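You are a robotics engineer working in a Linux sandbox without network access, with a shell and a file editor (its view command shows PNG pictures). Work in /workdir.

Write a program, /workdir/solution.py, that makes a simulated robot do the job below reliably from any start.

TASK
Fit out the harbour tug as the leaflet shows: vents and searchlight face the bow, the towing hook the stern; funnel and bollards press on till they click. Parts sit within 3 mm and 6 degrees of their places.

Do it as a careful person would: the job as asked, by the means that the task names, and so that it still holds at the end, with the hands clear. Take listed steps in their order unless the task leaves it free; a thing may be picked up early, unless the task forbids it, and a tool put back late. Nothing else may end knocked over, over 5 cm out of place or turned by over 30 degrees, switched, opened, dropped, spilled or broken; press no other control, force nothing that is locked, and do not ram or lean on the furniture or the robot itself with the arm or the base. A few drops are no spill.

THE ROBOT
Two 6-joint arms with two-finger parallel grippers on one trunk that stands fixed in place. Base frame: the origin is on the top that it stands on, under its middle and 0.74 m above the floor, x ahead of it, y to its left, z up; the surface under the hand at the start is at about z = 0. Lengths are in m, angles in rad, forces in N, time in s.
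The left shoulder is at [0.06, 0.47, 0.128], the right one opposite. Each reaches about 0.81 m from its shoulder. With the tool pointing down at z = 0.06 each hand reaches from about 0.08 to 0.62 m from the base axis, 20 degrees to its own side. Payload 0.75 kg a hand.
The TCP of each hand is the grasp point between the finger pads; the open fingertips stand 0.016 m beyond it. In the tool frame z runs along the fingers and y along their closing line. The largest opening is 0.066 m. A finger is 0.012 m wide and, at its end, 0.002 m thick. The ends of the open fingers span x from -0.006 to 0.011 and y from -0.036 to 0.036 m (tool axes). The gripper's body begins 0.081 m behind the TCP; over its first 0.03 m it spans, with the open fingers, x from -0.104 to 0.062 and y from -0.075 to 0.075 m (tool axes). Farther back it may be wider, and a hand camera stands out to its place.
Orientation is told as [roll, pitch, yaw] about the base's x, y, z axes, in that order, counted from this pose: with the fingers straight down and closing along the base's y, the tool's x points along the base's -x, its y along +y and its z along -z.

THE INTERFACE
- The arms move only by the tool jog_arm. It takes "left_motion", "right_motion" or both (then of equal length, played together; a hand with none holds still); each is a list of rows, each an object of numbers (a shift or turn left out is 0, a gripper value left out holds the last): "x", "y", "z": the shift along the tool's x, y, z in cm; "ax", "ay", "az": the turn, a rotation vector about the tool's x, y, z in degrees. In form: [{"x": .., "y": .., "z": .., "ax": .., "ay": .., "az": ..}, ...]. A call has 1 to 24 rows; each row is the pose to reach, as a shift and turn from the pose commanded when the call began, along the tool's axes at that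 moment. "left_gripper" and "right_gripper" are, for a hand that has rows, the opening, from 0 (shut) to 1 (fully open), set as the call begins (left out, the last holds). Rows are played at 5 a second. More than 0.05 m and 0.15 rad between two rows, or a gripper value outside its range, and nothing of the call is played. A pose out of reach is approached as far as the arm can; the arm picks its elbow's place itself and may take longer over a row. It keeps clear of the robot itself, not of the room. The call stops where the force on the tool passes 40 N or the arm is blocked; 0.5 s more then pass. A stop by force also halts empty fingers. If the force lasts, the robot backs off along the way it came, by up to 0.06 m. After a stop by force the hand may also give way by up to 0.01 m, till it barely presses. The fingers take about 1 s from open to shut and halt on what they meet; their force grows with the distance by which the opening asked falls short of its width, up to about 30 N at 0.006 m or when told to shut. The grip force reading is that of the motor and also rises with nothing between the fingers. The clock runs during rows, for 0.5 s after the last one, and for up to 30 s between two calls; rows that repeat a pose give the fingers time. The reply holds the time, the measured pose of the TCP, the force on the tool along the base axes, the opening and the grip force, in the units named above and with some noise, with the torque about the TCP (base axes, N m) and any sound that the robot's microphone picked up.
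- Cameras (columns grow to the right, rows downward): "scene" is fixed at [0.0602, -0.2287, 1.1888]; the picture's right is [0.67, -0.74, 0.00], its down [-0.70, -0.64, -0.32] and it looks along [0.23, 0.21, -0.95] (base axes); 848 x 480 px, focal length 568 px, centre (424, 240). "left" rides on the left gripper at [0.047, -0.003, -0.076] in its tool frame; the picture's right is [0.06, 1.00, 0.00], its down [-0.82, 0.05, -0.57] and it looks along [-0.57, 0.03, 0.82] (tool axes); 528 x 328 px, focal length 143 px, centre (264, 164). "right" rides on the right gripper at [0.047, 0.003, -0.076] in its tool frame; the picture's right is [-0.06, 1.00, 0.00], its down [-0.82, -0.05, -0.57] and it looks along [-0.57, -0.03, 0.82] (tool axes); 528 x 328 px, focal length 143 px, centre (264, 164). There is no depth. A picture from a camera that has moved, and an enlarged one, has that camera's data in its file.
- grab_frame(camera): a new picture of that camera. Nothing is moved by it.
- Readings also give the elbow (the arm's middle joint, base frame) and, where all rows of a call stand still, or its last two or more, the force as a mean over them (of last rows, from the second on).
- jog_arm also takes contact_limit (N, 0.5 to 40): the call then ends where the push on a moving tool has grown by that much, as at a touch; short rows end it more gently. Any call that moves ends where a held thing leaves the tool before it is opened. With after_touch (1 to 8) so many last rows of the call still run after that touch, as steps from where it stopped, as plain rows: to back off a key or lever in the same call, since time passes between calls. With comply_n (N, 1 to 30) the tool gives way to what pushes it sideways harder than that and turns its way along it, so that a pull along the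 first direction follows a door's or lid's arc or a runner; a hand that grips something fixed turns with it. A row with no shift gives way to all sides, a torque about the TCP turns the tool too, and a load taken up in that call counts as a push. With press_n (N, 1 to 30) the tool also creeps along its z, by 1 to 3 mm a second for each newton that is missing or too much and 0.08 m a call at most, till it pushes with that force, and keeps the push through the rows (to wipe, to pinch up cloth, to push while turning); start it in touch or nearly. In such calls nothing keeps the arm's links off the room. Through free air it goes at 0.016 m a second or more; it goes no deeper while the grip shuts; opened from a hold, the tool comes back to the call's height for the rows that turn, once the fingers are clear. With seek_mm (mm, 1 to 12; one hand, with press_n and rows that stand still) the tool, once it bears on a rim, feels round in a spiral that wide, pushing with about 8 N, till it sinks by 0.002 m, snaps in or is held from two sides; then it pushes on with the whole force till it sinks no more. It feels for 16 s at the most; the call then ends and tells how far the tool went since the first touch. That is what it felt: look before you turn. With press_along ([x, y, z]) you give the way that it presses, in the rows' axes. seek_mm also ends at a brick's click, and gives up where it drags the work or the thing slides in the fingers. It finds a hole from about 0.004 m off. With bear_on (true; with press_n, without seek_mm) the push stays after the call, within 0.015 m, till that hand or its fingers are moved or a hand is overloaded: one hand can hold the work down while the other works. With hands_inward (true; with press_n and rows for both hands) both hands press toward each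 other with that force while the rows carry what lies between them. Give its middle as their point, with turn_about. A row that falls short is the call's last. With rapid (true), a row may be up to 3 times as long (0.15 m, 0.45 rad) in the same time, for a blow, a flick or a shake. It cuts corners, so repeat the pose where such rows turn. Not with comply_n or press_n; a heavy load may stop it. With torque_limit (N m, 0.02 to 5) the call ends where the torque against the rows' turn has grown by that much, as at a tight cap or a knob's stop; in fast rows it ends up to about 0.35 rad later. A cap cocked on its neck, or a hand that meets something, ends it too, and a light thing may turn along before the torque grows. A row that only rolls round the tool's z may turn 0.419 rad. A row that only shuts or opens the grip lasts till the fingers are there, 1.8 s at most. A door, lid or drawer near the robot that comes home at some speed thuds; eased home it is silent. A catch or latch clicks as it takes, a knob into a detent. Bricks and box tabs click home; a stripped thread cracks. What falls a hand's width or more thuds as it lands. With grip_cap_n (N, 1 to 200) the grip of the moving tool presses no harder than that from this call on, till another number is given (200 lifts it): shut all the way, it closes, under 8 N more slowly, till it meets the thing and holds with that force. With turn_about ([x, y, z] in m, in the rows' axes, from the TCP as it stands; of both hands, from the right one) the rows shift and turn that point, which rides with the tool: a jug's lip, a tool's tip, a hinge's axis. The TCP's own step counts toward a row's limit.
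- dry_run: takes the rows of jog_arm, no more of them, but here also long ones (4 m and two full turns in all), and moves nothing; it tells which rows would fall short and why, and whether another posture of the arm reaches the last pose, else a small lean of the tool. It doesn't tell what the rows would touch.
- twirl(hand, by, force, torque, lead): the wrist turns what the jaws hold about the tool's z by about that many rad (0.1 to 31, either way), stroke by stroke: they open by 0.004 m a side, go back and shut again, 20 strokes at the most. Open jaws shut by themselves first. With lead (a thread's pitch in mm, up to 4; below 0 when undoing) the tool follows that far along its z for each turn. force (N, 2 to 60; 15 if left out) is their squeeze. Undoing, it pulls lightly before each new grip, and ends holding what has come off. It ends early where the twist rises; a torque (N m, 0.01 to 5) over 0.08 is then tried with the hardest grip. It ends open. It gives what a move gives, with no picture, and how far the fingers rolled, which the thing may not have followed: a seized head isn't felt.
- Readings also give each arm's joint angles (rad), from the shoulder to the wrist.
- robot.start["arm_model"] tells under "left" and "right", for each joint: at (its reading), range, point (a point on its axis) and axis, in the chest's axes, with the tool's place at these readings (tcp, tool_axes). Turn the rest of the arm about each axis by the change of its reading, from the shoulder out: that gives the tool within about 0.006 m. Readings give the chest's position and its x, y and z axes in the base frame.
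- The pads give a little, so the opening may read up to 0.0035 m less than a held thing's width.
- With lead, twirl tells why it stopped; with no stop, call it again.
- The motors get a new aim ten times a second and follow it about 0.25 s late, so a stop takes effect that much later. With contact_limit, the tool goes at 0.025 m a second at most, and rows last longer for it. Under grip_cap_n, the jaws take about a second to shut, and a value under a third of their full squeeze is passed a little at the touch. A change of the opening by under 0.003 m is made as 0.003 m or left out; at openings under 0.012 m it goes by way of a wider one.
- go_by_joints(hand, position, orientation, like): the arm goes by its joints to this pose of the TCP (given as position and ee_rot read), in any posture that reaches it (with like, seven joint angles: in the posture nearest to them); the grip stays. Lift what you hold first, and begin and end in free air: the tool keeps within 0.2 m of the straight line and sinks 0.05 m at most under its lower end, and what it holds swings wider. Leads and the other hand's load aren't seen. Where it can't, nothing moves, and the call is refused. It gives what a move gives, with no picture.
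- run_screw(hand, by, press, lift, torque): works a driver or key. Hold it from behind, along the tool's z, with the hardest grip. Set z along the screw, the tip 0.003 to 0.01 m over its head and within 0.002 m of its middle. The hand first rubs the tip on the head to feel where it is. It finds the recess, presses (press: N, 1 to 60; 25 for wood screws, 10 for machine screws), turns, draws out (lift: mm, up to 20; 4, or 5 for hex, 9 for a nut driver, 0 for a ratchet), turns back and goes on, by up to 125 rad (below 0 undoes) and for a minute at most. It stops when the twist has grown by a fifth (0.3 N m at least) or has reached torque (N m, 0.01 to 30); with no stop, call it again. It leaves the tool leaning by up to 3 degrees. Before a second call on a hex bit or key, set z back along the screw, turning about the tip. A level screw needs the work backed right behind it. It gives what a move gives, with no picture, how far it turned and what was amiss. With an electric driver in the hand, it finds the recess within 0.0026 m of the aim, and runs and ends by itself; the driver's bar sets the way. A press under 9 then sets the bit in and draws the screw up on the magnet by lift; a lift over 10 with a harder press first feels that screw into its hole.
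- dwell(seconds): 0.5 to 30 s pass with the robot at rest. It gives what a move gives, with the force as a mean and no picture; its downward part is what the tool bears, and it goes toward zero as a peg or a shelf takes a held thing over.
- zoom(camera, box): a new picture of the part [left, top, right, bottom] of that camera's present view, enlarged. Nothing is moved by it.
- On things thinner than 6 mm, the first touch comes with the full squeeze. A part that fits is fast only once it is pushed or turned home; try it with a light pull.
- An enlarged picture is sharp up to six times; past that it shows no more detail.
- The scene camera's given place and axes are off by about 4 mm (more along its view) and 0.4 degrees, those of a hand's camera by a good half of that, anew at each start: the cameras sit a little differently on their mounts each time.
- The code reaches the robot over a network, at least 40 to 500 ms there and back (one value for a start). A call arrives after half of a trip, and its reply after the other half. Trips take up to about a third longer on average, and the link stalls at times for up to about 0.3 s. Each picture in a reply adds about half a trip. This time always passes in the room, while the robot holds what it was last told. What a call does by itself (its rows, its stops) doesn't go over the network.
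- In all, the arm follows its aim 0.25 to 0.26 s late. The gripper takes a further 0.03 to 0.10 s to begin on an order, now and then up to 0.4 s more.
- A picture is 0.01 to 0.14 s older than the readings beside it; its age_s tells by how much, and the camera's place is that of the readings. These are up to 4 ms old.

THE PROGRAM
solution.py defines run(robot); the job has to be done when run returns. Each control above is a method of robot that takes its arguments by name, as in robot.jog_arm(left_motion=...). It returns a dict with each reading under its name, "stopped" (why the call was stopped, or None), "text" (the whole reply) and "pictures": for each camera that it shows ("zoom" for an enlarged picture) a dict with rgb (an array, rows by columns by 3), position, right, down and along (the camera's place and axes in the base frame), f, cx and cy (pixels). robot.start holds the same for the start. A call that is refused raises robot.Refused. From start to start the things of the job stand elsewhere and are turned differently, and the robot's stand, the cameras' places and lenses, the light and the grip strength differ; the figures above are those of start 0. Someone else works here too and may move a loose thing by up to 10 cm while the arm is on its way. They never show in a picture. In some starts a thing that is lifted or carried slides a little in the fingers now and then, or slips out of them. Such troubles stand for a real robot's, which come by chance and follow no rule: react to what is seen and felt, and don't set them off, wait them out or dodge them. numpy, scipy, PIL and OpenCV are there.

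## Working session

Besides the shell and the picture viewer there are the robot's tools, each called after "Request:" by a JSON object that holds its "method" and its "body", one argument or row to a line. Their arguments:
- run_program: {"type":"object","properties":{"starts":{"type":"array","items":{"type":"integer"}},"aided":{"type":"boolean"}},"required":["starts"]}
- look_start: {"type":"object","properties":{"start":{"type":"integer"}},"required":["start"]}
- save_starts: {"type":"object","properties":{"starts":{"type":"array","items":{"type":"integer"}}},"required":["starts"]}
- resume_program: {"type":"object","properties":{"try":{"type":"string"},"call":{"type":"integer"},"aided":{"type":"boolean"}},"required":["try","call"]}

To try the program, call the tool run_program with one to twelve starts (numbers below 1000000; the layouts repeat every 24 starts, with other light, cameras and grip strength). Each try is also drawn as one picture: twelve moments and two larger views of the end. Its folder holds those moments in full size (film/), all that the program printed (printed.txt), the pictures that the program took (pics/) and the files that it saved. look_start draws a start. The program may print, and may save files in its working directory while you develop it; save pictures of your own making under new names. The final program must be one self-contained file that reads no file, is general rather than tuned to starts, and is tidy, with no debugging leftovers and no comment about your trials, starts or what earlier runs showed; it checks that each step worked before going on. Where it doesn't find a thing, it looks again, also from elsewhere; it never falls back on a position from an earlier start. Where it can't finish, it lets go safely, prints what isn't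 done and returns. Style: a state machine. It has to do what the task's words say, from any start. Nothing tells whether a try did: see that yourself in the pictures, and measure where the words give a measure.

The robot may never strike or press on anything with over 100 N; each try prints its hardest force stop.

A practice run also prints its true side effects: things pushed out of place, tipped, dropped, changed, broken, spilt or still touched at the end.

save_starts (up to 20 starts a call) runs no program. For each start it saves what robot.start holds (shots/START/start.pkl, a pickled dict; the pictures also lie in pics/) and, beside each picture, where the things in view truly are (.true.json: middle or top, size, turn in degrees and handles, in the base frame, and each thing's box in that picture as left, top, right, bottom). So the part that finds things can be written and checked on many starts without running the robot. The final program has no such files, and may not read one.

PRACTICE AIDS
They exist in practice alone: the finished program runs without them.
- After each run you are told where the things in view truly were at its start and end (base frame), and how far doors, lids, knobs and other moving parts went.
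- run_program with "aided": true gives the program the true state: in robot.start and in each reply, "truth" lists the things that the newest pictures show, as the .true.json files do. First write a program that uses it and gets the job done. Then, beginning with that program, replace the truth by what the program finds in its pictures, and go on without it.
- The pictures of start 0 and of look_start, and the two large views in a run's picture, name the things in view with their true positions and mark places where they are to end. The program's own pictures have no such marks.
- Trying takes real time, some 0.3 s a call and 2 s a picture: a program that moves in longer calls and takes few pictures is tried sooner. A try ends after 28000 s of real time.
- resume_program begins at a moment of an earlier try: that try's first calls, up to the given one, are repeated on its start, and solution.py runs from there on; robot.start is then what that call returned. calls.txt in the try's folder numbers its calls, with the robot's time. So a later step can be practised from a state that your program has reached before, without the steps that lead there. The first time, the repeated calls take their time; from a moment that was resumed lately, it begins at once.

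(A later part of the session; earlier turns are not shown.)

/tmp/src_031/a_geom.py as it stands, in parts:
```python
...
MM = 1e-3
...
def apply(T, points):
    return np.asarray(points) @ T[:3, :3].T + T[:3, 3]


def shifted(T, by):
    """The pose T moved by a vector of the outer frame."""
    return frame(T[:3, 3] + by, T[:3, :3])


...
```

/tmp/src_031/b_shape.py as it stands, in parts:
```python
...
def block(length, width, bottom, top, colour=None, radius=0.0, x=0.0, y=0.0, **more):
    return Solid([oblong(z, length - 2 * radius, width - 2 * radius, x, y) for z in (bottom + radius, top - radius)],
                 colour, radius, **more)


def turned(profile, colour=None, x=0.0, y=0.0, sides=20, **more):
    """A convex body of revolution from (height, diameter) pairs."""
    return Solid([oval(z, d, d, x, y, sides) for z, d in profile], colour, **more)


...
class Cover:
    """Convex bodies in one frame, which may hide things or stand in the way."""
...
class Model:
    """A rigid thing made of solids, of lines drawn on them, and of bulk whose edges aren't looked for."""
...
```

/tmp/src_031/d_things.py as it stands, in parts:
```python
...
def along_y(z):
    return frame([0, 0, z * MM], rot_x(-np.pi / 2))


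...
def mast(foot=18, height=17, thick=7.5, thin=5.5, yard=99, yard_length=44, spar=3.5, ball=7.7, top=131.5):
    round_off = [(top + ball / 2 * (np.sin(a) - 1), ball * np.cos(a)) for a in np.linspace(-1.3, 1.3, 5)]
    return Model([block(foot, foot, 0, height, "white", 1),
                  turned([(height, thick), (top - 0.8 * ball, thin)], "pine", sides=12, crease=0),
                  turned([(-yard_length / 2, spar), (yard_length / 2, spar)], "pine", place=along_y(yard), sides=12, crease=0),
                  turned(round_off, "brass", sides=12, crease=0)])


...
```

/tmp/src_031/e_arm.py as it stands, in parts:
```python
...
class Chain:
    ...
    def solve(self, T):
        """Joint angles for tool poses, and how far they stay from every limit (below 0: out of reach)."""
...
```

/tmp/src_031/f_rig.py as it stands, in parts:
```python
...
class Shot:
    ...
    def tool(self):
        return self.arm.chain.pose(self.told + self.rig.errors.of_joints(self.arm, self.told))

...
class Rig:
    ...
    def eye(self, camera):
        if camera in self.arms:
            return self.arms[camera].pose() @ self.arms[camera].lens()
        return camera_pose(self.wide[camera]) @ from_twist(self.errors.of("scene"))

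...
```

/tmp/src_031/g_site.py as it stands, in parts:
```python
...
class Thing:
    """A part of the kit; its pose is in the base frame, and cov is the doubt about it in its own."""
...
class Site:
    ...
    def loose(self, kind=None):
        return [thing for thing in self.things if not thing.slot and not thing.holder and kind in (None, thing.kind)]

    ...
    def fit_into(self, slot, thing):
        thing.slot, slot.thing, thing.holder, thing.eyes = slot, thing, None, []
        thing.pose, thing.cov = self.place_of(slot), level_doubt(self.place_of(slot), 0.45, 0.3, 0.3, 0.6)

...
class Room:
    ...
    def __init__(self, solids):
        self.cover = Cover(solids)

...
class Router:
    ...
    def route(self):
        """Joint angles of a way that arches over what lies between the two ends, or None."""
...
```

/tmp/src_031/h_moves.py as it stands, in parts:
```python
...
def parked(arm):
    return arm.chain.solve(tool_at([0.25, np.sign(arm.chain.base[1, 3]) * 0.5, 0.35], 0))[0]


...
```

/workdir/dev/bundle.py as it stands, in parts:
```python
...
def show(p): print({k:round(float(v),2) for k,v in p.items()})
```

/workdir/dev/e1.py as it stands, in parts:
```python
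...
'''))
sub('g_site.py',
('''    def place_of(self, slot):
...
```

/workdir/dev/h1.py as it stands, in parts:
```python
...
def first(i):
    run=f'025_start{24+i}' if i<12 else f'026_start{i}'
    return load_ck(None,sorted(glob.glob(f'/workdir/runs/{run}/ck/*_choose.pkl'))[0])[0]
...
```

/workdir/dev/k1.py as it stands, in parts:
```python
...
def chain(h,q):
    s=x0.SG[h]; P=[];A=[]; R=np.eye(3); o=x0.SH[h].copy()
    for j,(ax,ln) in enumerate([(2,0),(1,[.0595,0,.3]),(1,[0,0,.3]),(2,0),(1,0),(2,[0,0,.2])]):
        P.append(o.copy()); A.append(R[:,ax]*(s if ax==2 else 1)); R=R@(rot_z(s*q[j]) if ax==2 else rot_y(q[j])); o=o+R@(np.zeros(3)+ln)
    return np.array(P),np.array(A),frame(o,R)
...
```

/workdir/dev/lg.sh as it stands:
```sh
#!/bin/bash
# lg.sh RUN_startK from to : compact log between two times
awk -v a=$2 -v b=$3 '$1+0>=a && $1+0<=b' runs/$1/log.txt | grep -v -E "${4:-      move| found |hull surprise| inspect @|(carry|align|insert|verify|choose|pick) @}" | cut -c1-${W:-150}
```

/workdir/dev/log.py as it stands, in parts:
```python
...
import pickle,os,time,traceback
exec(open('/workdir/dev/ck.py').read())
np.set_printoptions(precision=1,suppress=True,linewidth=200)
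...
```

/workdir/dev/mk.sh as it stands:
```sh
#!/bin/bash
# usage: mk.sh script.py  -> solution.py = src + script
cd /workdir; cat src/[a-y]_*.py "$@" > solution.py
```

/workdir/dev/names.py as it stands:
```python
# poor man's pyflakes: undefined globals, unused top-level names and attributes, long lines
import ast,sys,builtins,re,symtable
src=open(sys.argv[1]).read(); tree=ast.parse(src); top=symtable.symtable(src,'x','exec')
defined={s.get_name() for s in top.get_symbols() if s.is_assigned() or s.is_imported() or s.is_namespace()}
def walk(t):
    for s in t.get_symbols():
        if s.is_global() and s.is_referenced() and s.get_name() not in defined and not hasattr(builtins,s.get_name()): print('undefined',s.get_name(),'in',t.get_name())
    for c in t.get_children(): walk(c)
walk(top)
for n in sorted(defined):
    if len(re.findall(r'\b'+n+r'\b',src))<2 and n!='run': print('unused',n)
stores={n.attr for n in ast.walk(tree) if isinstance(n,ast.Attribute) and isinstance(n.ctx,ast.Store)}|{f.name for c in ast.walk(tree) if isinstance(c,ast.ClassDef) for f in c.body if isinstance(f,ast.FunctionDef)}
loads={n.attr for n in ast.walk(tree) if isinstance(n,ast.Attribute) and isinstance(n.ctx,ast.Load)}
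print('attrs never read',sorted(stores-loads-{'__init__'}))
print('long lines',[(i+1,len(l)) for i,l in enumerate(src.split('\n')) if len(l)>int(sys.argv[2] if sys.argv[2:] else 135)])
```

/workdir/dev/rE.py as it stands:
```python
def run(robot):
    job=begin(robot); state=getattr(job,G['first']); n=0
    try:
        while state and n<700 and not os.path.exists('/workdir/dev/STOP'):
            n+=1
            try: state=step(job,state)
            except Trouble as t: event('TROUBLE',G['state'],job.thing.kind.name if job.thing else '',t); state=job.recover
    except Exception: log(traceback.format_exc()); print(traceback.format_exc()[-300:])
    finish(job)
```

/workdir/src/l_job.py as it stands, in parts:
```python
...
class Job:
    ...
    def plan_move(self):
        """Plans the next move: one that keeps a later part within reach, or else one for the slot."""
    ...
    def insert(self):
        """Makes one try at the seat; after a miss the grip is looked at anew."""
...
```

```bash
cd /workdir && python3 - <<'E'
import cv2,numpy as np
ims=[cv2.imread(f'/workdir/runs/031_start1022/film/{n}.png') for n in ('04_228s','05_360s','06_554s','07_685s')]
print(ims[0].shape); h,w=ims[0].shape[:2]
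cv2.imwrite('/workdir/t1.png',np.hstack([cv2.resize(i[int(.08*h):int(.55*h),int(.55*w):int(.85*w)],(400,350),interpolation=cv2.INTER_CUBIC) for i in ims]))
E
grep -n "HAND_BODY =" -A12 src/d_things.py; grep -n "own_room\|slender" src/*.py | cut -c1-220;  W=170 dev/lg.sh 031_start1022 630 646 'hull|ground'
```

```text
(400, 640, 3)
216:HAND_BODY = [block(54, 152, -112, -81, x=1.5), block(86, 52, -150, -88, x=-63), block(44, 32, -105, -69, x=42),
217-             block(62, 72, -230, -112)]
218-LINK = block(76, 84, -35, 335)
src/d_with_kit.py:58:        self.slender = model.size[2] > 2.5 * model.size[:2].max()
src/j_plan.py:56:    def own_room(self, tools, opening, pose=None):
src/j_plan.py:60:        if self.kind.slender:
src/j_plan.py:81:                own = self.own_room(tools, opening)
src/j_plan.py:119:        if not arm.load and (least > FULL_OPENING - 4 * MM or self.own_room(np.eye(4)[None], width + 3.2 * MM, grip)[0] < 0):
src/j_plan.py:121:        spares = np.r_[22 * MM, SPARE_OPENINGS] if self.kind.slender and not self.seated else SPARE_OPENINGS
src/j_plan.py:448:        if room.for_hand(path, 0.0).min() > LEAST_ROOM and stance.own_room(path[:1], 0.0)[0] > 2 * MM:
 641.2    #143 confirm bollard sup0.77 n155 tint0.75 sh1.00 s81 [-0.7  0.6 -0.1  0.1  0.1  1.1]
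 641.2 pick @369
 643.0       move [ 0.1 -1.5 -0.6 -0.1  0.  -0.3]  
 644.5       move [ 0.8 -0.4 -0.5 -0.2  0.3  0.1]  
 645.8       move [-0.1  1.   0.3  0.2 -0.2  0.6]  
```

View /workdir/t1.png

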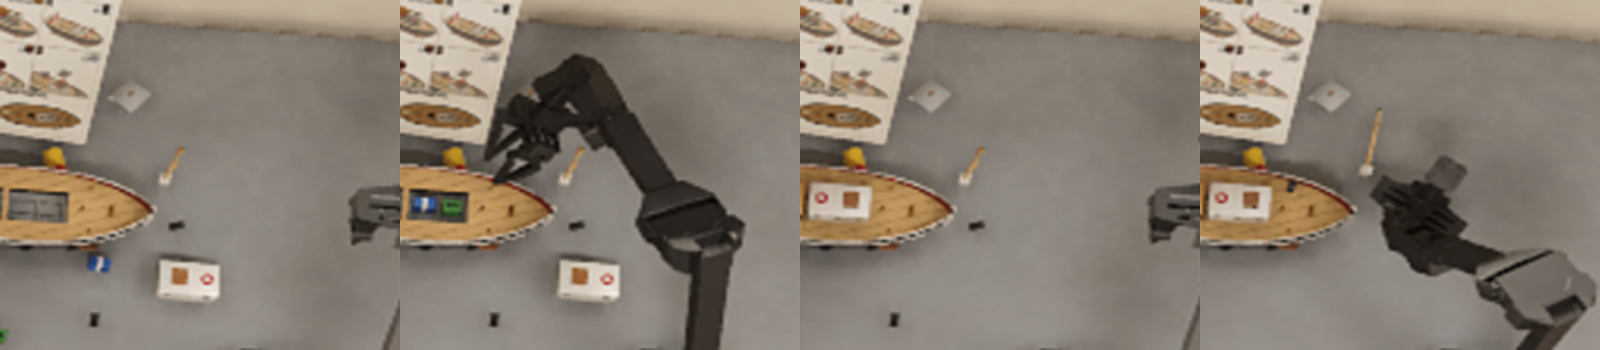

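```bash
cd /workdir && sed -n 1,150p src/b_shape.py; sed -n 1,150p src/j_plan.py
```

```text
# ---------------------------------------------------------------- shapes


def oblong(z, length, width, x=0.0, y=0.0):
    """A level rectangular ring, sizes in mm."""
    return np.array([[x + sx * length / 2, y + sy * width / 2, z]
                     for sx, sy in ((1, 1), (-1, 1), (-1, -1), (1, -1))])


def oval(z, length, width=None, x=0.0, y=0.0, sides=20):
    """A level round or elliptic ring, sizes in mm."""
    a = (np.arange(sides) + 0.5) * 2 * np.pi / sides
    grow = 0.5 + 0.8 / sides ** 2
    return np.c_[x + grow * length * np.cos(a), y + grow * (width or length) * np.sin(a), np.full(sides, z)]


def edge_rows(a, b, left, right, radius=0.0, crease=1.0, rim=1.0, tone=(0, 0, 0)):
    """Edges as rows: two ends, two face normals, rounding, weights as a crease and as a rim, colour step."""
    return np.c_[a, b, left, right, np.outer(np.ones(len(a)), [radius, 0, rim, *tone])] + np.outer(
        crease, np.arange(18) == 13)


class Solid:
    """A convex body lofted through rings (mm), with edges rounded by a radius; the rings named as seams don't show."""

    def __init__(self, rings, colour=None, radius=0.0, place=None, crease=0.6, seams=()):
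        rings = np.array(rings, float) * MM
        if place is not None:
            rings = apply(place, rings)
        self.colour, self.radius, self.corners = colour, radius * MM, rings.reshape(-1, 3)
        centre = self.corners.mean(0)
        after = np.roll(rings, -1, 1)
        cells = (rings[:-1] + after[:-1] + rings[1:] + after[1:]) / 4
        sides = unit(np.cross(after[1:] - rings[:-1], rings[1:] - after[:-1]))
        sides *= np.sign(((cells - centre) * sides).sum(-1, keepdims=True))
        ends = rings[[0, -1]].mean(1)
        caps = unit(np.cross(rings[[0, -1], 0] - ends, rings[[0, -1], 1] - ends))
        caps *= np.sign(((ends - centre) * caps).sum(-1, keepdims=True))
        self.normals = np.r_[sides.reshape(-1, 3), caps]
        self.offsets = (self.corners @ self.normals.T).max(0) + self.radius
        count = rings.shape[1]
        below = np.r_[np.tile(caps[0], (1, count, 1)), sides]
        above = np.r_[sides, np.tile(caps[1], (1, count, 1))]
        ends_a, ends_b, left, right = (
            np.r_[u.reshape(-1, 3), v.reshape(-1, 3)]
            for u, v in ((rings, rings[:-1]), (after, rings[1:]), (below, np.roll(sides, 1, 1)), (above, sides)))
        sharp = crease * ((left * right).sum(1) < np.cos(40 * DEG))
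        self.edges = edge_rows(ends_a, ends_b, left, right, self.radius, sharp)
        for ring in seams:
            self.edges[ring * count:(ring + 1) * count, 13:15] = 0
        self.quads = np.stack([rings[:-1], after[:-1], after[1:], rings[1:]], 2).reshape(-1, 4, 3)
        self.rings, self.caps, self.sides = rings, caps, sides.reshape(-1, 3)

    def skin(self, pitch):
        """Points spread evenly over the surface, with their normals."""
        fans = [(np.broadcast_to(ring.mean(0), ring.shape), ring, np.roll(ring, -1, 0),
                 np.broadcast_to(cap, ring.shape)) for ring, cap in zip(self.rings[[0, -1]], self.caps)]
        fans += [(self.quads[:, 0], self.quads[:, k], self.quads[:, k + 1], self.sides) for k in (1, 2)]
        a, b, c, normal = (np.concatenate(part) for part in zip(*fans))
        area = np.cumsum(np.linalg.norm(np.cross(b - a, c - a), axis=1) / 2)
        index = np.arange(max(4, int(area[-1] / pitch ** 2))) + 0.5
        k = np.searchsorted(area, index / len(index) * area[-1])
        u, v = np.sqrt(index * 0.7548777 % 1)[:, None], (index * 0.5698403 % 1)[:, None]
        return a[k] + u * (b[k] - a[k]) + u * v * (c[k] - b[k]) + self.radius * normal[k], normal[k]


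def block(length, width, bottom, top, colour=None, radius=0.0, x=0.0, y=0.0, **more):
    return Solid([oblong(z, length - 2 * radius, width - 2 * radius, x, y) for z in (bottom + radius, top - radius)],
                 colour, radius, **more)


def turned(profile, colour=None, x=0.0, y=0.0, sides=20, **more):
    """A convex body of revolution from (height, diameter) pairs."""
    return Solid([oval(z, d, d, x, y, sides) for z, d in profile], colour, **more)


def drawn_lines(points, normal, other=None, **more):
    """Edge rows for a closed line (mm) on a face, or between two faces."""
    a = np.array(points, float) * MM
    left = np.broadcast_to(normal, a.shape)
    right = left if other is None else np.broadcast_to(other, a.shape)
    return edge_rows(a, np.roll(a, -1, 0), left, right, **more)


class Cover:
    """Convex bodies in one frame, which may hide things or stand in the way."""

    def __init__(self, placed):
        self.planes, low, high = [], [], []
        for solid, T in placed:
            normals, corners = solid.normals @ T[:3, :3].T, apply(T, solid.corners)
            self.planes.append(np.c_[normals, solid.offsets + normals @ T[:3, 3]].astype(np.float32))
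            low.append(corners.min(0) - solid.radius)
            high.append(corners.max(0) + solid.radius)
        self.low, self.high = np.reshape(low, (-1, 3)), np.reshape(high, (-1, 3))

    def hides(self, points, eye, margin=0.0, own=None):
        """Which of the points the eye can't see; own numbers the body that each point lies on."""
        hidden, sights = np.zeros(len(points), bool), np.float32(points - eye)
        centres, radii = (self.low + self.high) / 2 - eye, np.linalg.norm(self.high - self.low, axis=1) / 2 + margin
        grazing = np.sqrt(np.maximum((centres ** 2).sum(1) - radii ** 2, 0)) - (np.linalg.norm(centres, axis=1) < radii)
        passed = np.float32(centres) @ (sights / np.linalg.norm(sights, axis=1)[:, None]).T > np.float32(grazing)[:, None]
        if own is not None:
            passed &= own != np.arange(len(radii))[:, None]
        for k in np.nonzero(passed.any(1))[0]:
            rays = np.nonzero(passed[k] & ~hidden)[0]
            normals, limit = self.planes[k][:, :3], self.planes[k][:, 3:] + np.float32(margin)
            near = normals @ points[rays].T.astype(np.float32) - limit
            drop = near - (normals @ eye[:, None].astype(np.float32) - limit)
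            falling = drop > 0
            cross = near / np.where(falling, drop, np.minimum(drop, -1e-9))
            enter, leave = np.where(falling, cross, 0).max(0, initial=0), np.where(falling, 1, cross).min(0, initial=1)
            hidden[rays] = enter < leave
        return hidden

    def distance(self, points, most):
        """At least how far each point is from the bodies, told up to most."""
        distance = np.full(len(points), most, np.float32)
        points = np.ascontiguousarray(points.T, np.float32)
        low, high = points.min(1, initial=np.inf), points.max(1, initial=-np.inf)
        for k in np.nonzero(((self.low - most < high) & (self.high + most > low)).all(1))[0]:
            boxed = np.maximum(self.low[k, :, None] - points, points - self.high[k, :, None]).max(0)
            near = np.nonzero(boxed < distance)[0]
            planed = (self.planes[k][:, :3] @ points[:, near] - self.planes[k][:, 3:]).max(0)
            distance[near] = np.minimum(distance[near], np.maximum(planed, boxed[near]))
        return distance


class Model:
    """A rigid thing made of solids, of lines drawn on them, and of bulk whose edges aren't looked for."""

    def __init__(self, solids, lines=(), bulk=()):
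        self.solids = list(solids) + list(bulk)
        self.edges = np.concatenate([s.edges for s in solids] + list(lines))
        self.owner = np.full(len(self.edges), -1)
        own = [k for k, s in enumerate(solids) for _ in s.edges]
        self.owner[:len(own)] = own
        self.cover = Cover(self.placed(np.eye(4)))
        self.low, self.high = self.cover.low.min(0), self.cover.high.max(0)
        self.centre, self.size = (self.low + self.high) / 2, self.high - self.low
        self.box = np.array([[x, y, z] for x in (0, 1) for y in (0, 1) for z in (0, 1)]) * self.size + self.low
        skins = [s.skin(max(np.sort(self.size)[1] / 12, 1.8 * MM)) for s in self.solids]
        points, normals = (np.concatenate(part) for part in zip(*skins))
        outer = self.cover.distance(points + 0.3 * MM * normals, MM) > 0
        self.points, self.normals = points[outer], normals[outer]
        self.bearer = np.concatenate([np.full(len(p), k) for k, (p, _) in enumerate(skins)])[outer]
        self.colours = np.array([s.colour or "" for s in self.solids])[self.bearer]

    def placed(self, T):

# ---------------------------------------------------------------- choosing grasps

LEAST_ROOM = -1.5 * MM
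SPARE_OPENINGS = np.array([14, 9, 5.5]) * MM
PAD = frame([PAD_MIDDLE * MM, 0, 12 * MM])
# Where room is short the hand may stand askew to a part, which then turns in line with the pads as they close.
SKEW_ANGLES = np.array([(roll, twist) for roll in (0, 8, -8, 16, -16, 24, -24) for twist in (0, 14, -14, 28, -28)]) * DEG
SKEWS = PAD @ frames(np.zeros(3), spin(0, SKEW_ANGLES[:, 0]) @ spin(2, SKEW_ANGLES[:, 1])) @ inverse(PAD)
SKEW_COSTS = np.abs(SKEW_ANGLES) @ [9.0, 4.0] + np.maximum(np.abs(SKEW_ANGLES) - 20 * DEG, 0) @ [12.0, 12.0]
STAGING_COST, EASY_COST, HARD_COST = 3.0, 3.0, 8.5


def strain(arm, tools):
    """How awkward tool poses are for an arm; infinite where it can't take them."""
    higher = tools.copy()
    higher[..., 2, 3] += 0.035
    slack = np.minimum(arm.chain.solve(tools)[1], arm.chain.solve(higher)[1])
    lean = np.arccos(np.clip(-tools[..., 2, 2], -1, 1))
    lowest = (tools[..., 2, :3] @ HAND_CORNERS.T).min(-1) + tools[..., 2, 3]
    reach = np.linalg.norm(tools[..., :2, 3] - arm.chain.base[:2, 3], axis=-1)
    cost = 0.6 * lean + 2 * lean ** 2 + 8 * np.maximum(0.25 - slack, 0) + 10 * np.maximum(reach - 0.56, 0)
    for failed in arm.shunned:
        near = np.linalg.norm(tools[..., :3, 3] - failed[:3, 3], axis=-1) < 0.025
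        cost = cost + 2.5 * near * np.exp(8 * ((tools[..., :3, :3] * failed[:3, :3]).sum((-1, -2)) - 3))
    return np.where((slack > 0.02) & (lean < 95 * DEG) & (lowest > 0.008), cost, np.inf)


def tightness(room):
    return (np.maximum(6 * MM - room, 0) / (3 * MM)) ** 2


def girth(model, T):
    """The opening at which the finger blades just clear a part that has the pose T in the tool frame."""
    x, y, z = apply(T, model.points).T / MM
    back = FINGERTIP - z
    between = (back > -1) & (back < 35) & (np.abs(x - PAD_MIDDLE + 0.08 * back) < 6 + 0.28 * back)
    return 2 * (np.abs(y) - 0.1 * np.maximum(back, 0))[between].max(initial=0) * MM


class Access:
    """How a hand gets at a part: the tool's pose, the opening, and shifts that lead away empty and loaded."""

    def __init__(self, arm, tool, grip, opening, empty, loaded, cost):
        self.arm, self.tool, self.grip, self.opening = arm, tool, grip, opening
        self.empty, self.loaded, self.cost = empty, loaded, cost


class Stance:
    """A pose in which a part is to be taken or left; it is seated if it fits into something there."""

    def __init__(self, room, kind, pose, seated=False, askew=False):
        self.room, self.kind, self.pose, self.seated, self.known = room, kind, pose, seated, {}
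        self.skews, self.weight = len(SKEWS) if askew else 1, 1.5 if seated else 1.0

    def own_room(self, tools, opening, pose=None):
        """The least room between the hand and the part itself at each of the tool's poses."""
        model, tools = self.kind.model, inverse(self.pose if pose is None else pose) @ tools
        room = model.cover.distance(carried(tools, hand_at(opening)), 0.02).reshape(len(tools), -1) - 0.5 * HAND_ROOM
        if self.kind.slender:
            fingers = Cover([(solid, np.eye(4)) for solid in finger_solids(opening) + HAND_BODY])
            room = np.c_[room, fingers.distance(carried(np.linalg.inv(tools), model.points), 0.02).reshape(len(tools), -1)]
        return room.min(1)

    def reachable(self, arm, tool, shifts):
        tools = frames(tool[:3, 3] + shifts, tool[:3, :3])
        postures, slack = arm.chain.solve(tools)
        return tools, np.where(slack > 0, self.room.for_links(arm, postures), -1)

    def leads_out(self, arm, tool, opening, load=None):
        """Whether the arm can rise into free air from a tool pose."""
        q = arm.chain.solve(tool)[0]
        return any(True for _ in Router(self.room, arm, [q], opening, load, 0.006).ways_up(q, 0.25))

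    def way_empty(self, arm, tool, opening):
        """The least room on the way that frees the open hand, and its shift."""
        best = (LEAST_ROOM, None)
        for way in (-tool[:3, 2], UP, unit(UP - tool[:3, 2]))[:3 if tool[2, 2] > -0.99 else 1]:
            for length in (0.045, 0.03, 0.07, 0.1, 0.13):
                tools, links = self.reachable(arm, tool, np.outer(np.linspace(0, length, 9)[1:], way))
                own = self.own_room(tools, opening)
                room = min(links.min(), self.room.for_hand(tools, opening).min(), own.min() + 3 * MM)
                if room <= best[0] and length < 0.04:
                    break
                if room > best[0] and own[-1] > 0.009 and self.leads_out(arm, tools[-1], opening):
                    best = (room, length * way)
                    break
            if best[0] > 5 * MM:
                break
        return best

    def way_loaded(self, arm, tool, grip, width):
        """The shifts that lift the part clear, sideways first if it lies under or hard by something."""
        sideways = [[reach * rot_z(turn)[:, 0] + 3 * MM * UP] for reach in (0.012, 0.025, 0.045)
                    for turn in np.arange(8) * np.pi / 4]
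        held = tool @ grip
        start = self.room.for_load(held[None], self.kind.model, floor=False)[0]
        for first in [[]] + sideways * (not self.seated):
            corners = [0 * UP] + first + [sum(first) + (self.kind.entry * self.seated + 0.025) * UP]
            shifts = np.concatenate([np.linspace(a, b, 5)[1:] for a, b in zip(corners, corners[1:])])
            rooms = self.room.for_load(frames(held[:3, 3] + shifts, held[:3, :3]), self.kind.model, floor=False)
            if not self.seated and (rooms < np.minimum(start - 0.5 * MM + 0.1 * np.linalg.norm(shifts, axis=1), 3 * MM)).any():
                continue
            tools, links = self.reachable(arm, tool, shifts)
            if min(links.min(), self.room.for_hand(tools, width).min()) > LEAST_ROOM and self.leads_out(
                    arm, tools[-1], width, (self.kind.model, grip)):
                return corners[1:]
        return None

    def blindness(self, arm, tool):
        """The cost of other things hiding the part's foot from the hand's camera, just before the part goes in."""
        points, lift = self.kind.model.points, (self.kind.entry + 0.02) * UP
        foot = apply(self.pose, points[points[:, 2] < 5 * MM][::4]) + lift
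        return END_ON * self.room.cover.hides(foot, apply(tool, arm.lens()[:3, 3]) + lift).mean()

    def access(self, arm, tool, grip, width):
        """The best way for a hand to get at the part from a tool pose, to hold it with a grip, or None."""
        least = max(girth(self.kind.model, inverse(tool) @ self.pose), width)
        if not arm.load and (least > FULL_OPENING - 4 * MM or self.own_room(np.eye(4)[None], width + 3.2 * MM, grip)[0] < 0):
            return None
        spares = np.r_[22 * MM, SPARE_OPENINGS] if self.kind.slender and not self.seated else SPARE_OPENINGS
        openings, best, loaded = np.unique(np.clip(least + spares, 0.013, FULL_OPENING))[::-1], None, None
        blind = self.blindness(arm, tool) if self.seated else 0.0
        for opening in openings:
            cost = (openings[0] - opening) / (0.57 * spares[0]) + blind
            shanks_shut = np.where(HAND_ROOM > 0, width, opening)
            room = min(self.room.for_hand(tool[None], spread_by)[0] for spread_by in (opening, shanks_shut))
            if room < LEAST_ROOM or best and best.cost <= cost + tightness(room):
                continue
            on_the_way, empty = self.way_empty(arm, tool, opening)
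            loaded = loaded or empty is not None and self.way_loaded(arm, tool, grip, width)
            if loaded is None:
                return None
            cost += tightness(min(room, on_the_way)) + 1.5 * (len(loaded or ()) > 1)
            if empty is not None and (not best or cost < best.cost):
                best = Access(arm, tool, grip, opening, empty, loaded, cost)
        return best

    def best_access(self, arm, tools, grips, width, extras=0.0, bounds=None):
        """The best access from any of some tool poses, which have extra costs and are known to cost their bounds."""
        costs, best = strain(arm, tools) + extras, None
        bounds = costs if bounds is None else bounds
        for k in np.argsort(bounds)[:min(np.isfinite(bounds).sum(), 10)]:
            if best and best.cost <= bounds[k] + 0.3:
                break
            access = self.access(arm, tools[k], grips[k], width)
            if access:
                access.cost += costs[k]
                best = access if not best or access.cost < best.cost else best
        return best
```

```bash
cd /workdir && cat > /tmp/e.py <<'E'
import sys; sys.path.insert(0,'/workdir/dev'); from ed import *
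sub('b_shape.py',('''    """A convex body lofted through rings (mm), with edges rounded by a radius; the rings named as seams don't show."""

    def __init__(self, rings, colour=None, radius=0.0, place=None, crease=0.6, seams=()):''','''    """A convex body lofted through rings (mm), with edges rounded by a radius; the rings named as seams don't show.

    The arms keep away from it by a berth (mm) more than from other bodies."""

    def __init__(self, rings, colour=None, radius=0.0, place=None, crease=0.6, seams=(), berth=0.0):'''),
('''        self.colour, self.radius, self.corners = colour, radius * MM, rings.reshape(-1, 3)''','''        self.colour, self.radius, self.berth, self.corners = colour, radius * MM, berth * MM, rings.reshape(-1, 3)'''),
('''    def __init__(self, placed):
        self.planes, low, high = [], [], []
        for solid, T in placed:
            normals, corners = solid.normals @ T[:3, :3].T, apply(T, solid.corners)
            self.planes.append(np.c_[normals, solid.offsets + normals @ T[:3, 3]].astype(np.float32))
            low.append(corners.min(0) - solid.radius)
            high.append(corners.max(0) + solid.radius)''','''    def __init__(self, placed, with_berths=False):
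        self.planes, low, high = [], [], []
        for solid, T in placed:
            normals, corners, berth = solid.normals @ T[:3, :3].T, apply(T, solid.corners), solid.berth * with_berths
            self.planes.append(np.c_[normals, solid.offsets + berth + normals @ T[:3, 3]].astype(np.float32))
            low.append(corners.min(0) - solid.radius - berth)
            high.append(corners.max(0) + solid.radius + berth)'''))
sub('g_site.py',('self.cover = Cover(solids)','self.cover = Cover(solids, with_berths=True)'))
sub('d_things.py',('''    return Model([block(foot, foot, 0, height, "white", 1),
                  turned([(height, thick), (top - 0.8 * ball, thin)], "pine", sides=12, crease=0),
                  turned([(-yard_length / 2, spar), (yard_length / 2, spar)], "pine", place=along_y(yard), sides=12, crease=0),
                  turned(round_off, "brass", sides=12, crease=0)])''','''    slim = {"sides": 12, "crease": 0, "berth": 6}
    return Model([block(foot, foot, 0, height, "white", 1),
                  turned([(height, thick), (top - 0.8 * ball, thin)], "pine", **slim),
                  turned([(-yard_length / 2, spar), (yard_length / 2, spar)], "pine", place=along_y(yard), **slim),
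                  turned(round_off, "brass", **slim)])'''))
E
python3 /tmp/e.py; cat dev/j4.py; cat src/h_moves.py | head -60
```

```text
from plan_view import *
def acc(m,a): return f"{np.arccos(-a.tool[2,2])/DEG:.0f}d o{(a.opening-m.width)*1000:.0f} c{a.cost:.1f}{' side' if len(a.loaded)>1 else ''}"
def tell(m): 
    sk=gap(m.take.tool@m.take.grip,m.thing.pose)[1]/DEG
    return f"{m.thing.kind.name.split()[-1]} {m.arm.side[0]} w{m.width*1000:.0f} [{acc(m,m.take)}{f' skew{sk:.0f}' if sk>1 else ''}|{acc(m,m.leave)}] {'seat' if m.target.seated else 'stage'+str(m.target.pose[:2,3].round(2))}"
def simulate(site,verbose=False):
    vetted=set()
    for n in range(50):
        step=min((s.step for s in site.slots if not s.thing),default=None)
        if step is None: return True
        move=None; t=time.time(); why=''
        if step>2:
            for th in site.loose():
                if th not in vetted:
                    move=forestall(site,th)
                    if move: why='FORESTALL '+th.kind.name; break
                    vetted.add(th)
        if not move:
            best=(np.inf,None,None)
            for slot in [s for s in site.slots if s.step==step and not s.thing]:
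                for th in site.loose(slot.kind):
                    if best[0]>3+3*slot.kind.clicks:
                        m,c=plan(site,th,slot); best=min(best,(c,m,slot),key=lambda e:e[0])
            c,move,slot=best
            if c>7:
                for th in [th for th in site.loose() if site.slots_for(th.kind)[0].step==step]:
                    m=make_room(site,th)
                    if m: move=m; why='ROOM '+th.kind.name; break
        if not move: print('  STUCK',step,[(th.kind.name,th.middle().round(3)) for th in site.loose() if site.slots_for(th.kind)[0].step==step]); return False
        if verbose or why or move.take.cost>3.5 or move.leave.cost>3.5 or time.time()-t>8: print('  ',why,tell(move),f'{time.time()-t:.0f}s')
        elif not move.target.seated: print('    +',move.thing.kind.name)
        th=move.thing; th.pose=move.target.pose
        if move.target.seated: th.slot=slot; slot.thing=th
if __name__=='__main__':
    for i in map(int,sys.argv[1:]):
        site=first(i).site; t0=time.time(); print(i); simulate(site,os.environ.get('V')); print('  ',round(time.time()-t0),'s',flush=True)

# ---------------------------------------------------------------- getting about and looking

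SIGHT = unit([-0.2, 0.0, 1.0])
CLEAR_OF_FINGERS = (np.array([264, 93]), 0.57)


def tool_at(position, yaw, pitch=0.0):
    return frame(position, rot_z(yaw) @ rot_y(pitch) @ DOWNWARD)


def parked(arm):
    return arm.chain.solve(tool_at([0.25, np.sign(arm.chain.base[1, 3]) * 0.5, 0.35], 0))[0]


def effort(start, ends):
    """Roughly the seconds that the way from one posture to others takes."""
    return (np.abs(ends - start) * [2.5, 2.5, 2.0, 1.4, 1.4, 1.4]).max(-1)


def route(site, arm, posture, opening=None):
    room, load = Room(site.solids()), arm.load and (arm.load.model, arm.load.grip)
    for wanted in (0.02, 0.012, 0.006, 0.003):
        path = Router(room, arm, (arm.joints(), posture), max(opening or 0, arm.opening()), load, wanted).route()
        if path is not None:
            return path
    return None


def travel(site, arm, posture, opening=None):
    """Takes an arm through free air to a posture, with the other arm out of its way."""
    for other in site.rig.arms.values():
        if other is not arm and not np.array_equal(posture, parked(arm)):
            park(site, other)
    path = route(site, arm, posture, opening)
    if path is None:
        raise Trouble("there is no free way")
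    stopped = arm.follow(path, opening=opening)
    if stopped:
        raise Trouble(stopped)


def park(site, arm):
    if np.abs(arm.joints() - parked(arm)).max() > 0.2:
        travel(site, arm, parked(arm))
    if arm.aim_guessed:
        arm.take_up()


def viewpoints(site, arm, eye, target, spins=np.arange(12) * np.pi / 6):
    """The postures that hold the camera at the eye with the target in view, the nearest first."""
    def basis(sight):
        across = unit(np.cross(sight, [1, 0.01, 0]))
        return np.c_[np.cross(across, sight), across, sight]
    axes = basis(unit(target - eye)) @ spin(2, spins) @ basis(SIGHT).T
    postures, slack = arm.chain.solve(frames(eye - axes @ arm.lens()[:3, 3], axes))
    postures = postures[slack > 0.02]
    if len(postures):
        postures = postures[Room(site.solids()).along(arm, postures, FULL_OPENING, None, 0.02) > 0.015]
    return postures[np.argsort(effort(arm.joints(), postures))]
```

```bash
cd /workdir && ls -t dev/*.py | head -50 | tr '\n' ' '; grep -l "plan_move" dev/*.py; cat dev/h1.py | head -30; cat dev/p3.py
```

```text
dev/m1.py dev/g1.py dev/o2.py dev/log.py dev/u4.py dev/u7.py dev/u6.py dev/u5.py dev/u3.py dev/u2.py dev/u1.py dev/p10.py dev/p9.py dev/p8.py dev/o8.py dev/p7.py dev/p6.py dev/p5.py dev/p4.py dev/p3.py dev/o7.py dev/o4.py dev/o1.py dev/o6.py dev/o5.py dev/o3.py dev/off.py dev/h3.py dev/h2.py dev/h1.py dev/pv2.py dev/v3.py dev/v2.py dev/b1.py dev/v1.py dev/names.py dev/s1.py dev/e1.py dev/t.py dev/m5.py dev/hard.py dev/gr.py dev/tr.py dev/m4.py dev/crop.py dev/n3.py dev/rE.py dev/ed.py dev/n2.py dev/n1.py dev/e1.py
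# hard parts in all layouts
from pv2 import *
from multiprocessing import Pool
def first(i):
    run=f'025_start{24+i}' if i<12 else f'026_start{i}'
    return load_ck(None,sorted(glob.glob(f'/workdir/runs/{run}/ck/*_choose.pkl'))[0])[0]
def one(i):
    site=first(i).site; arms=list(site.rig.arms.values()); out=[]
    for t in site.loose():
        if t.kind.name and Cover(site.solids(site.things)).distance(t.skin(),.08).min()>.05 and min(np.linalg.norm((t.middle()-a.chain.base[:3,3])[:2]) for a in arms)<.6: continue
        room=Room(site.solids(site.things)); c=least_cost(arms,source_of(arms,room,t))
        if c>4:
            st=source_of(arms,room,t); w=workable(arms,st,1); d=''
            if w: a=st.family_access(w[0][1],w[0][2]); d=f"{w[0][1].side[0]} w{t.kind.widths[w[0][2]]*1e3:.0f} lean{np.arccos(-a.tool[2,2])/DEG:.0f} sk{gap(a.tool@a.grip,t.pose)[1]/DEG:.0f}"
            loc=apply(inverse(site.hull()),t.middle())*1e3
            out.append(f"{i} {t.kind.name} c{c:.1f} {d} at {(t.middle()[:2]*1e3).round()} hull {loc[:2].round()}")
    return out
if __name__=='__main__':
    for o in Pool(6).map(one,range(24)):
        for l in o: print(l)
# mast plan in all layouts
from h1 import *
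def one(i):
    site=first(i).site; arms=list(site.rig.arms.values())
    for slot in site.slots[:-1]:
        c=site.loose(slot.kind)
        site.fit_into(slot,c[0] if c else Thing(slot.kind,np.eye(4),None))
    t=time.time(); kind=site.slots[-1].kind; m,c,s=plan(site,kind)
    if not m: return f'{i} none'
    g=m.take.grip; eye=apply(inverse(g),np.array([.047,0,-.076])); ang=np.arccos(unit(eye-apply(inverse(g),PAD[:3,3])*[0,0,1])[2])/DEG
    return f"{i} c{c:.1f} {m.arm.side[0]} {'seat' if m.target.seated else 'stage'} z{apply(inverse(g),PAD[:3,3])[2]*1e3:.0f} ang{ang:.0f} lean{np.arccos(np.clip(-g[2,2],-1,1))/DEG*np.sign(g[0,2]):.0f} o{(m.take.opening-m.width)*1e3:.0f} yard{abs(g[1,1]):.2f} {time.time()-t:.0f}s"
if __name__=='__main__':
    print([k.name for k in KINDS if k.slender])
    for o in Pool(2).map(one,range(24)): print(o)
```

```bash
cd /workdir && cat > dev/j8.py <<'E'
# whole-job planning with the Job's own plan_move, with routes; B=0 turns berths off
from h1 import *
def one(i):
    job=first(i); site=job.site; arms=job.arms; out=[]; t0=time.time()
    if os.environ.get('B')=='0':
        for s in site.slots[-1].kind.model.solids: s.berth=0
    for a in arms: a.joints=lambda a=a: parked(a)
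    job.tries=job.misses=0; n=0
    while n<45:
        slot=next((s for s in site.slots if not s.thing),None)
        if not slot: break
        if not site.loose(slot.kind): site.fit_into(slot,Thing(slot.kind,np.eye(4),None)); continue
        job.slot=slot; job.tries+=1; n+=1; st=job.plan_move().__name__; m=job.move
        if st!='approach': out.append(f'{st.upper()} {slot.kind.name}'); site.fit_into(slot,site.loose(slot.kind)[0]); continue
        th,a=m.thing,m.arm
        if route(site,a,a.chain.solve(shifted(m.take.tool,m.take.empty))[0],m.take.opening) is None: out.append('NOROUTE '+th.kind.name)
        if max(m.take.cost,m.leave.cost)>6: out.append(f'{th.kind.name.split()[-1]} c{m.take.cost:.0f}/{m.leave.cost:.0f}')
        if th.kind.name=='mast' and not m.target.seated: out.append('mast staged')
        job.misses=0
        if m.target.seated: site.fit_into(job.slot,th); job.tries=0
        else: th.pose=m.leave.tool@m.leave.grip; th.moves+=1; th.vetted=True
    return f'{i} n{n} {time.time()-t0:.0f}s '+', '.join(out)
if __name__=='__main__':
    for o in Pool(2).imap(one,list(map(int,sys.argv[1:])) or range(24)): print(o,flush=True)
E
(python3 dev/j8.py > /tmp/j8_1.txt 2>&1; B=0 python3 dev/j8.py > /tmp/j8_0.txt 2>&1; paste -d'|' <(cut -c1-100 /tmp/j8_1.txt) <(cut -c1-100 /tmp/j8_0.txt))
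```

```text
Still running in the background as job /tmp/bash_jobs.1000/b4b124fbd321 (pid 6343).
```

```bash
sleep 200; paste -d'|' <(cut -c1-100 /tmp/j8_1.txt) <(cut -c1-100 /tmp/j8_0.txt)
```

```text
0 n21 43s |0 n21 31s 
1 n28 64s post c8/0|1 n28 49s post c8/0
2 n21 39s |2 n21 32s 
3 n25 157s |3 n25 123s 
4 n22 80s |4 n22 58s 
5 n23 36s |5 n23 29s 
6 n25 34s NOROUTE bollard, bollard c7/2|6 n25 30s NOROUTE bollard, bollard c7/2
7 n23 36s bollard c7/3|7 n23 30s bollard c7/3
8 n25 33s |8 n25 25s 
9 n28 45s bollard c10/2|9 n28 38s bollard c10/2
10 n26 65s mast staged|10 n26 46s 
11 n23 32s |11 n23 32s 
12 n24 78s motor c9/1, mast staged|12 n24 69s motor c9/1, mast staged
13 n22 88s SHOVE engine casing, SHOVE deckhouse, SHOVE bollard, SHOVE bollard, SHOVE bollard, SHOVE |13 n22 71s SHOVE engine casing, SHOVE deckhouse, SHOVE bollard, SHOVE bollard, SHOVE bollard, SHOVE 
14 n24 110s bollard c12/3, SHOVE engine casing, SHOVE deckhouse, SHOVE bollard, SHOVE bollard, SHOVE|14 n24 99s bollard c12/3, SHOVE engine casing, SHOVE deckhouse, SHOVE bollard, SHOVE bollard, SHOVE 
15 n23 28s |15 n22 25s 
16 n25 31s |16 n24 32s 
17 n23 14s |17 n23 14s 
18 n24 37s |18 n24 27s 
19 n25 36s |19 n25 21s 
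20 n23 52s |20 n23 46s 
21 n24 338s bollard c8/3, bollard c7/2, mast staged|
22 n25 216s mast staged, bollard c12/0, mast staged, vent c7/2|
23 n24 94s bollard c3/6, post c8/2, vent c7/1|
```

```bash
cd /workdir && pkill -f j8.py; cat src/[a-y]_*.py > /tmp/pure.py; python3 dev/names.py /tmp/pure.py; ls runs/031_start1022/ck | grep 063; echo /workdir/runs/031_start1022/ck/0636_align.pkl > dev/resume.txt; rm -f dev/STOP; dev/mk.sh dev/log.py dev/rE.py
```

```text
attrs never read []
long lines []
0636_align.pkl
0638_align.pkl
```

Request:
{"method": "resume_program", "body": {
  "try": "031_start1022",
  "call": 636
}}

```text
start 1022: the program crashed; ended at 1099 s after 0 calls; force stops 0; side effects: tugboat funnel is still touched; picture: runs/032_start1022/film.png
truly, at the start (base frame, m): ballast weight middle [0.245, 0.342, 0.011], turned 33.0 degrees; drive motor middle [0.247, 0.157, 0.014], turned 3.0 degrees; battery pack middle [0.296, -0.201, 0.013], turned 86.0 degrees; radio receiver middle [0.15, -0.05, 0.011], turned 81.0 degrees; engine casing middle [0.121, 0.302, 0.023], turned 97.0 degrees; cowl vent middle [0.441, 0.233, 0.021], turned 131.0 degrees; cowl vent middle [0.15, 0.183, 0.021], turned 39.0 degrees; deckhouse middle [0.273, -0.337, 0.025], turned 89.0 degrees; wheelhouse middle [0.26, 0.057, 0.02], turned -132.0 degrees; wheelhouse roof middle [0.64, -0.237, 0.01], turned -129.0 degrees; tug searchlight middle [0.086, -0.081, 0.013], turned -22.0 degrees; mast middle [0.472, -0.3, 0.065], turned -97.0 degrees; anchor winch middle [0.0, -0.207, 0.015], turned -63.0 degrees; towing post middle [0.314, 0.249, 0.014], turned 126.0 degrees; lifeboat middle [0.484, 0.125, 0.013], turned 97.0 degrees; funnel middle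 [0.476, -0.121, 0.016], turned -165.0 degrees
truly, at the end (base frame, m): ballast weight middle [0.37, -0.012, 0.075], turned 90.0 degrees; drive motor middle [0.37, 0.03, 0.078], turned -90.0 degrees; engine casing middle [0.37, 0.008, 0.087], turned -90.0 degrees; cowl vent middle [0.388, 0.031, 0.121], turned -90.0 degrees; cowl vent middle [0.352, 0.031, 0.121], turned -90.0 degrees; deckhouse middle [0.37, -0.093, 0.089], turned -90.0 degrees; wheelhouse middle [0.26, 0.057, 0.02], turned -132.0 degrees; wheelhouse roof middle [0.64, -0.237, 0.01], turned -129.0 degrees; tug searchlight middle [0.086, -0.081, 0.013], turned -22.0 degrees; mast middle [0.544, -0.31, 0.018], turned -98.0 degrees; anchor winch middle [0.37, -0.205, 0.093], turned 90.0 degrees; towing post middle [0.37, 0.075, 0.092], turned -90.0 degrees; lifeboat middle [0.37, 0.125, 0.091], turned -90.0 degrees; funnel middle [0.388, -0.001, 0.17], turned -154.0 degrees; deck bollard middle [0.41, -0.172, 0.089], turned -175.0 degrees; deck bollard middle [0.407, 0.115, 0.089], turned -152.0 degrees
Traceback (most recent call last):
  File "solution.py", line 3219, in run
    job=begin(robot); state=getattr(job,G['first']); n=0
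  File "solution.py", line 3210, in begin
    job,G['first'],G['calls']=load_ck(robot,open('/workdir/dev/resume.txt').read().strip())
                              ~~~~~~~^^^^^^^^^^^^^^^^^^^^^^^^^^^^^^^^^^^^^^^^^^^^^^^^^^^^^^
  File "<string>", line 18, in load_ck
AttributeError: 'Job' object has no attribute 'g'
```

```bash
cd /workdir && echo "Job.g=Job.hear" >> dev/log.py && dev/mk.sh dev/log.py dev/rE.py; cat dev/ck.py
```

```text
import pickle,os,types,shutil
def save_ck(job,state,f):
    kinds={id(s.kind):('kind',s.kind.name) for s in job.site.slots}; kinds.update({id(s.kind.model):('model',s.kind.name) for s in job.site.slots})
    kinds[id(job.rig.robot)]=('robot',''); kinds[id(job.site.standing)]=('standing','')
    class P(pickle.Pickler):
        def persistent_id(s,o):
            if isinstance(o,(type,types.FunctionType)) and globals().get(o.__name__) is o: return ('global',o.__name__)
            return kinds.get(id(o))
    os.makedirs(os.path.dirname(f),exist_ok=True); job.rig.reading.pop('pictures',None)
    P(open(f,'wb')).dump((job,state,G.get('calls',0)))
def load_ck(robot,f):
    start=pickle.load(open(os.path.dirname(f)+'/start.pkl','rb')); fake=types.SimpleNamespace(start=start); fresh=Job(fake)
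    if robot is not None: os.makedirs('ck',exist_ok=True); shutil.copy(os.path.dirname(f)+'/start.pkl','ck/start.pkl')
    K={s.kind.name:s.kind for s in fresh.site.slots}
    class U(pickle.Unpickler):
        def persistent_load(s,p):
            a,n=p; return {'global':lambda:globals()[n],'kind':lambda:K[n],'model':lambda:K[n].model,'robot':lambda:robot or fake,'standing':lambda:fresh.site.standing}[a]()
    job,state,calls=U(open(f,'rb')).load(); th=Thing(fresh.site.slots[0].kind,np.eye(4),None)
    for o,n in [(job,fresh),(job.site,fresh.site),(job.rig,fresh.rig),*zip(job.arms,fresh.arms),*zip(job.site.slots,fresh.site.slots)]+[(t,th) for t in job.site.things]:
        for k,v in vars(n).items():
            if not hasattr(o,k): setattr(o,k,v)
    if robot is not None: job.rig.reading.update({k:v for k,v in robot.start.items() if k!='pictures'})
    return job,state,calls
```

Request:
{"method": "resume_program", "body": {
  "try": "031_start1022",
  "call": 636
}}

```text
start 1022: the program ran to its end; ended at 1705 s after 419 calls; force stops 0; side effects: none; picture: runs/033_start1022/film.png
truly, at the start (base frame, m): ballast weight middle [0.245, 0.342, 0.011], turned 33.0 degrees; drive motor middle [0.247, 0.157, 0.014], turned 3.0 degrees; battery pack middle [0.296, -0.201, 0.013], turned 86.0 degrees; radio receiver middle [0.15, -0.05, 0.011], turned 81.0 degrees; engine casing middle [0.121, 0.302, 0.023], turned 97.0 degrees; cowl vent middle [0.441, 0.233, 0.021], turned 131.0 degrees; cowl vent middle [0.15, 0.183, 0.021], turned 39.0 degrees; deckhouse middle [0.273, -0.337, 0.025], turned 89.0 degrees; wheelhouse middle [0.26, 0.057, 0.02], turned -132.0 degrees; wheelhouse roof middle [0.64, -0.237, 0.01], turned -129.0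 degrees; tug searchlight middle [0.086, -0.081, 0.013], turned -22.0 degrees; mast middle [0.472, -0.3, 0.065], turned -97.0 degrees; anchor winch middle [0.0, -0.207, 0.015], turned -63.0 degrees; towing post middle [0.314, 0.249, 0.014], turned 126.0 degrees; lifeboat middle [0.484, 0.125, 0.013], turned 97.0 degrees; funnel middle [0.476, -0.121, 0.016], turned -165.0 degrees
truly, at the end (base frame, m): engine casing middle [0.369, 0.008, 0.087], turned -90.0 degrees; cowl vent middle [0.387, 0.032, 0.121], turned -90.0 degrees; cowl vent middle [0.352, 0.031, 0.121], turned -90.0 degrees; deckhouse middle [0.37, -0.092, 0.089], turned -90.0 degrees; wheelhouse middle [0.371, -0.108, 0.126], turned -90.0 degrees; wheelhouse roof middle [0.371, -0.107, 0.15], turned -90.0 degrees; tug searchlight middle [0.371, -0.108, 0.164], turned -91.0 degrees; mast middle [0.37, -0.16, 0.143], turned -91.0 degrees; anchor winch middle [0.37, -0.205, 0.093], turned 90.0 degrees; towing post middle [0.37, 0.075, 0.092], turned -90.0 degrees; lifeboat middle [0.37, 0.125, 0.091], turned -90.0 degrees; funnel middle [0.369, -0.012, 0.131], turned 25.0 degrees; deck bollard middle [0.41, -0.172, 0.089], turned -175.0 degrees; deck bollard middle [0.33, -0.172, 0.089], turned -47.0 degrees; deck bollard middle [0.407, 0.115, 0.089], turned -152.0 degrees; deck bollard middle [0.333, 0.115, 0.089], turned 25.0 degrees
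The tug is fitted out.
fitted 20 time 1704.7 real 582 cpu 25
```

```bash
cd /workdir && cut -c1-160 runs/033_start1022/events.txt; W=140 dev/lg.sh 033_start1022 1090 1700 'hull|ground|move|bear|verify|insert|choose|confirm|pick|TEXT|HEAR|review|inspect|search_deck|align|seated True|grasp True' | head -70
```

```text
1299s look_about mast
1099.0    #1 grip sup0.85 n414 tint0.75 sh0.89 s289 [ 7.5  0.1  4.9 -0.5 58.3 -1.3] w 30.7
1099.0 carry @637
1106.3    #2 grip sup0.84 n388 tint0.75 sh1.00 s305 [ 0.   0.  -0.1 -0.  -0.  -0.2] w 30.7
1113.3    TRY funnel False 1 [ 1.8  3.  15.3  0.8 -0.5  0.4] rise 15.7 lean 22
1113.3    #5 grip sup0.82 n382 tint0.84 sh1.00 s309 [-0.1 -0.1 -0.1  0.5  2.8 -0.4] w 30.4
1120.7    #6 grip sup0.79 n376 tint0.81 sh1.00 s292 [ 0.1  0.  -0.1 -0.1  0.3 -0.1] w 30.4
1120.7    TRY funnel True 2 [-1.2 -0.4  1.3 -0.1  0.1 -0.1] rise 1.4 lean 24
1127.1 press @660
1139.3    click True funnel F 9
1144.6 approach @674 wheelhouse right w46 [23d o14 c0.5 sk0|22d o14 c0.5] seat [259.  59.  20.]
1166.5 carry @683
1178.5    #16 grip sup0.81 n460 tint0.77 sh1.00 s346 [-1.1  0.   1.6  0.3 -6.4  0. ] w 44.9
1178.5 carry @687
1180.3    #17 grip sup0.81 n483 tint0.78 sh1.00 s348 [ 0.  -0.  -0.   0.1 -0.3  0.1] w 44.9
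1189.4    #20 grip sup0.80 n484 tint0.77 sh1.00 s342 [-0.  -0.  -0.1  0.1  0.   0. ] w 44.9
1189.4    TRY wheelhouse True 1 [-1.1 -0.6 -0.2 -0.1  0.4 -0.1] rise 0.1 lean 29
1192.6    PLAY wheelhouse [-0.4 -1.3  0. ] [-0.1 -0.7 -0.3]
1203.6 approach @710 wheelhouse roof right w54 [15d o12 c4.3 sk0|15d o12 c0.3] seat [ 641. -233.    9.]
1223.8 carry @720
1227.3    #28 grip sup0.80 n264 tint0.58 sh1.00 s87 [ 0.3 -0.   0.9  0.1  0.4 -0.1] w 53.1
1233.0    #31 grip sup0.72 n264 tint0.57 sh1.00 s67 [-0.  -0.   0.1  0.   0.6  0.1] w 53.3
1233.0    TRY wheelhouse roof True 1 [-0.5 -1.1 -0.7  0.2  0.3 -0.1] rise -0.5 lean 14
1238.0    PLAY wheelhouse roof [-0.5 -1.4  0. ] [ 0.2 -0.9  0.2]
1253.0 approach @744 searchlight right w15 [0d o14 c0.0 sk0|0d o14 c0.0] seat [ 84. -77.  15.]
1273.9 carry @753
1277.0    #39 grip sup0.54 n231 tint0.49 sh0.97 s36 [ 0.3 -0.1 -0.1  0.4  2.2  0.1] w 13.7
1285.7    #42 grip sup0.58 n201 tint0.54 sh0.97 s39 [-0.4  0.   0.6  0.6 -1.4 -0.1] w 13.7
1285.7    TRY searchlight True 1 [-0.6 -1.5 -0.8 -1.2  0.6  0.1] rise -0.6 lean 2
1285.7    PLAY searchlight [-0.1 -0.2 -0.1] [-0.1 -0.2 -0.1]
1293.1 approach @771 mast right w7 [0d o22 c0.0 sk0|0d o14 c0.4] seat [ 473. -296.   65.]
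1299.4 look_about @773
1299.4 EVENT look_about mast
1299.4 survey @775
1335.2    #75 found mast [ 492. -298.   66.] up1.0 sh0.56 False
1586.8 survey @981
1591.5    #199 found mast [ 546. -306.   18.] up0.1 sh1.00 False
1599.5    #203 found mast [ 546. -306.   17.] up0.1 sh1.00 True
1599.5 approach @991 mast right w7 [26d o22 c1.0 sk0|60d o14 c2.9] seat [ 546. -306.   17.]
1615.5 carry @999
1621.2    #205 grip sup0.74 n166 tint0.31 sh0.98 s116 [-0.1 -0.1  0.7 -0.2 -0.2 -0.2] w 5.9
1629.1    #207 grip sup0.73 n153 tint0.30 sh0.91 s100 [ 0.1  0.  -0.   0.2 -0.3  0.4] w 5.9
1629.1    TRY mast True 1 [-1.1 -0.5 -1.2 -0.2  0.2 -0.5] rise -1.1 lean 59
1699.2 finish @1054
```

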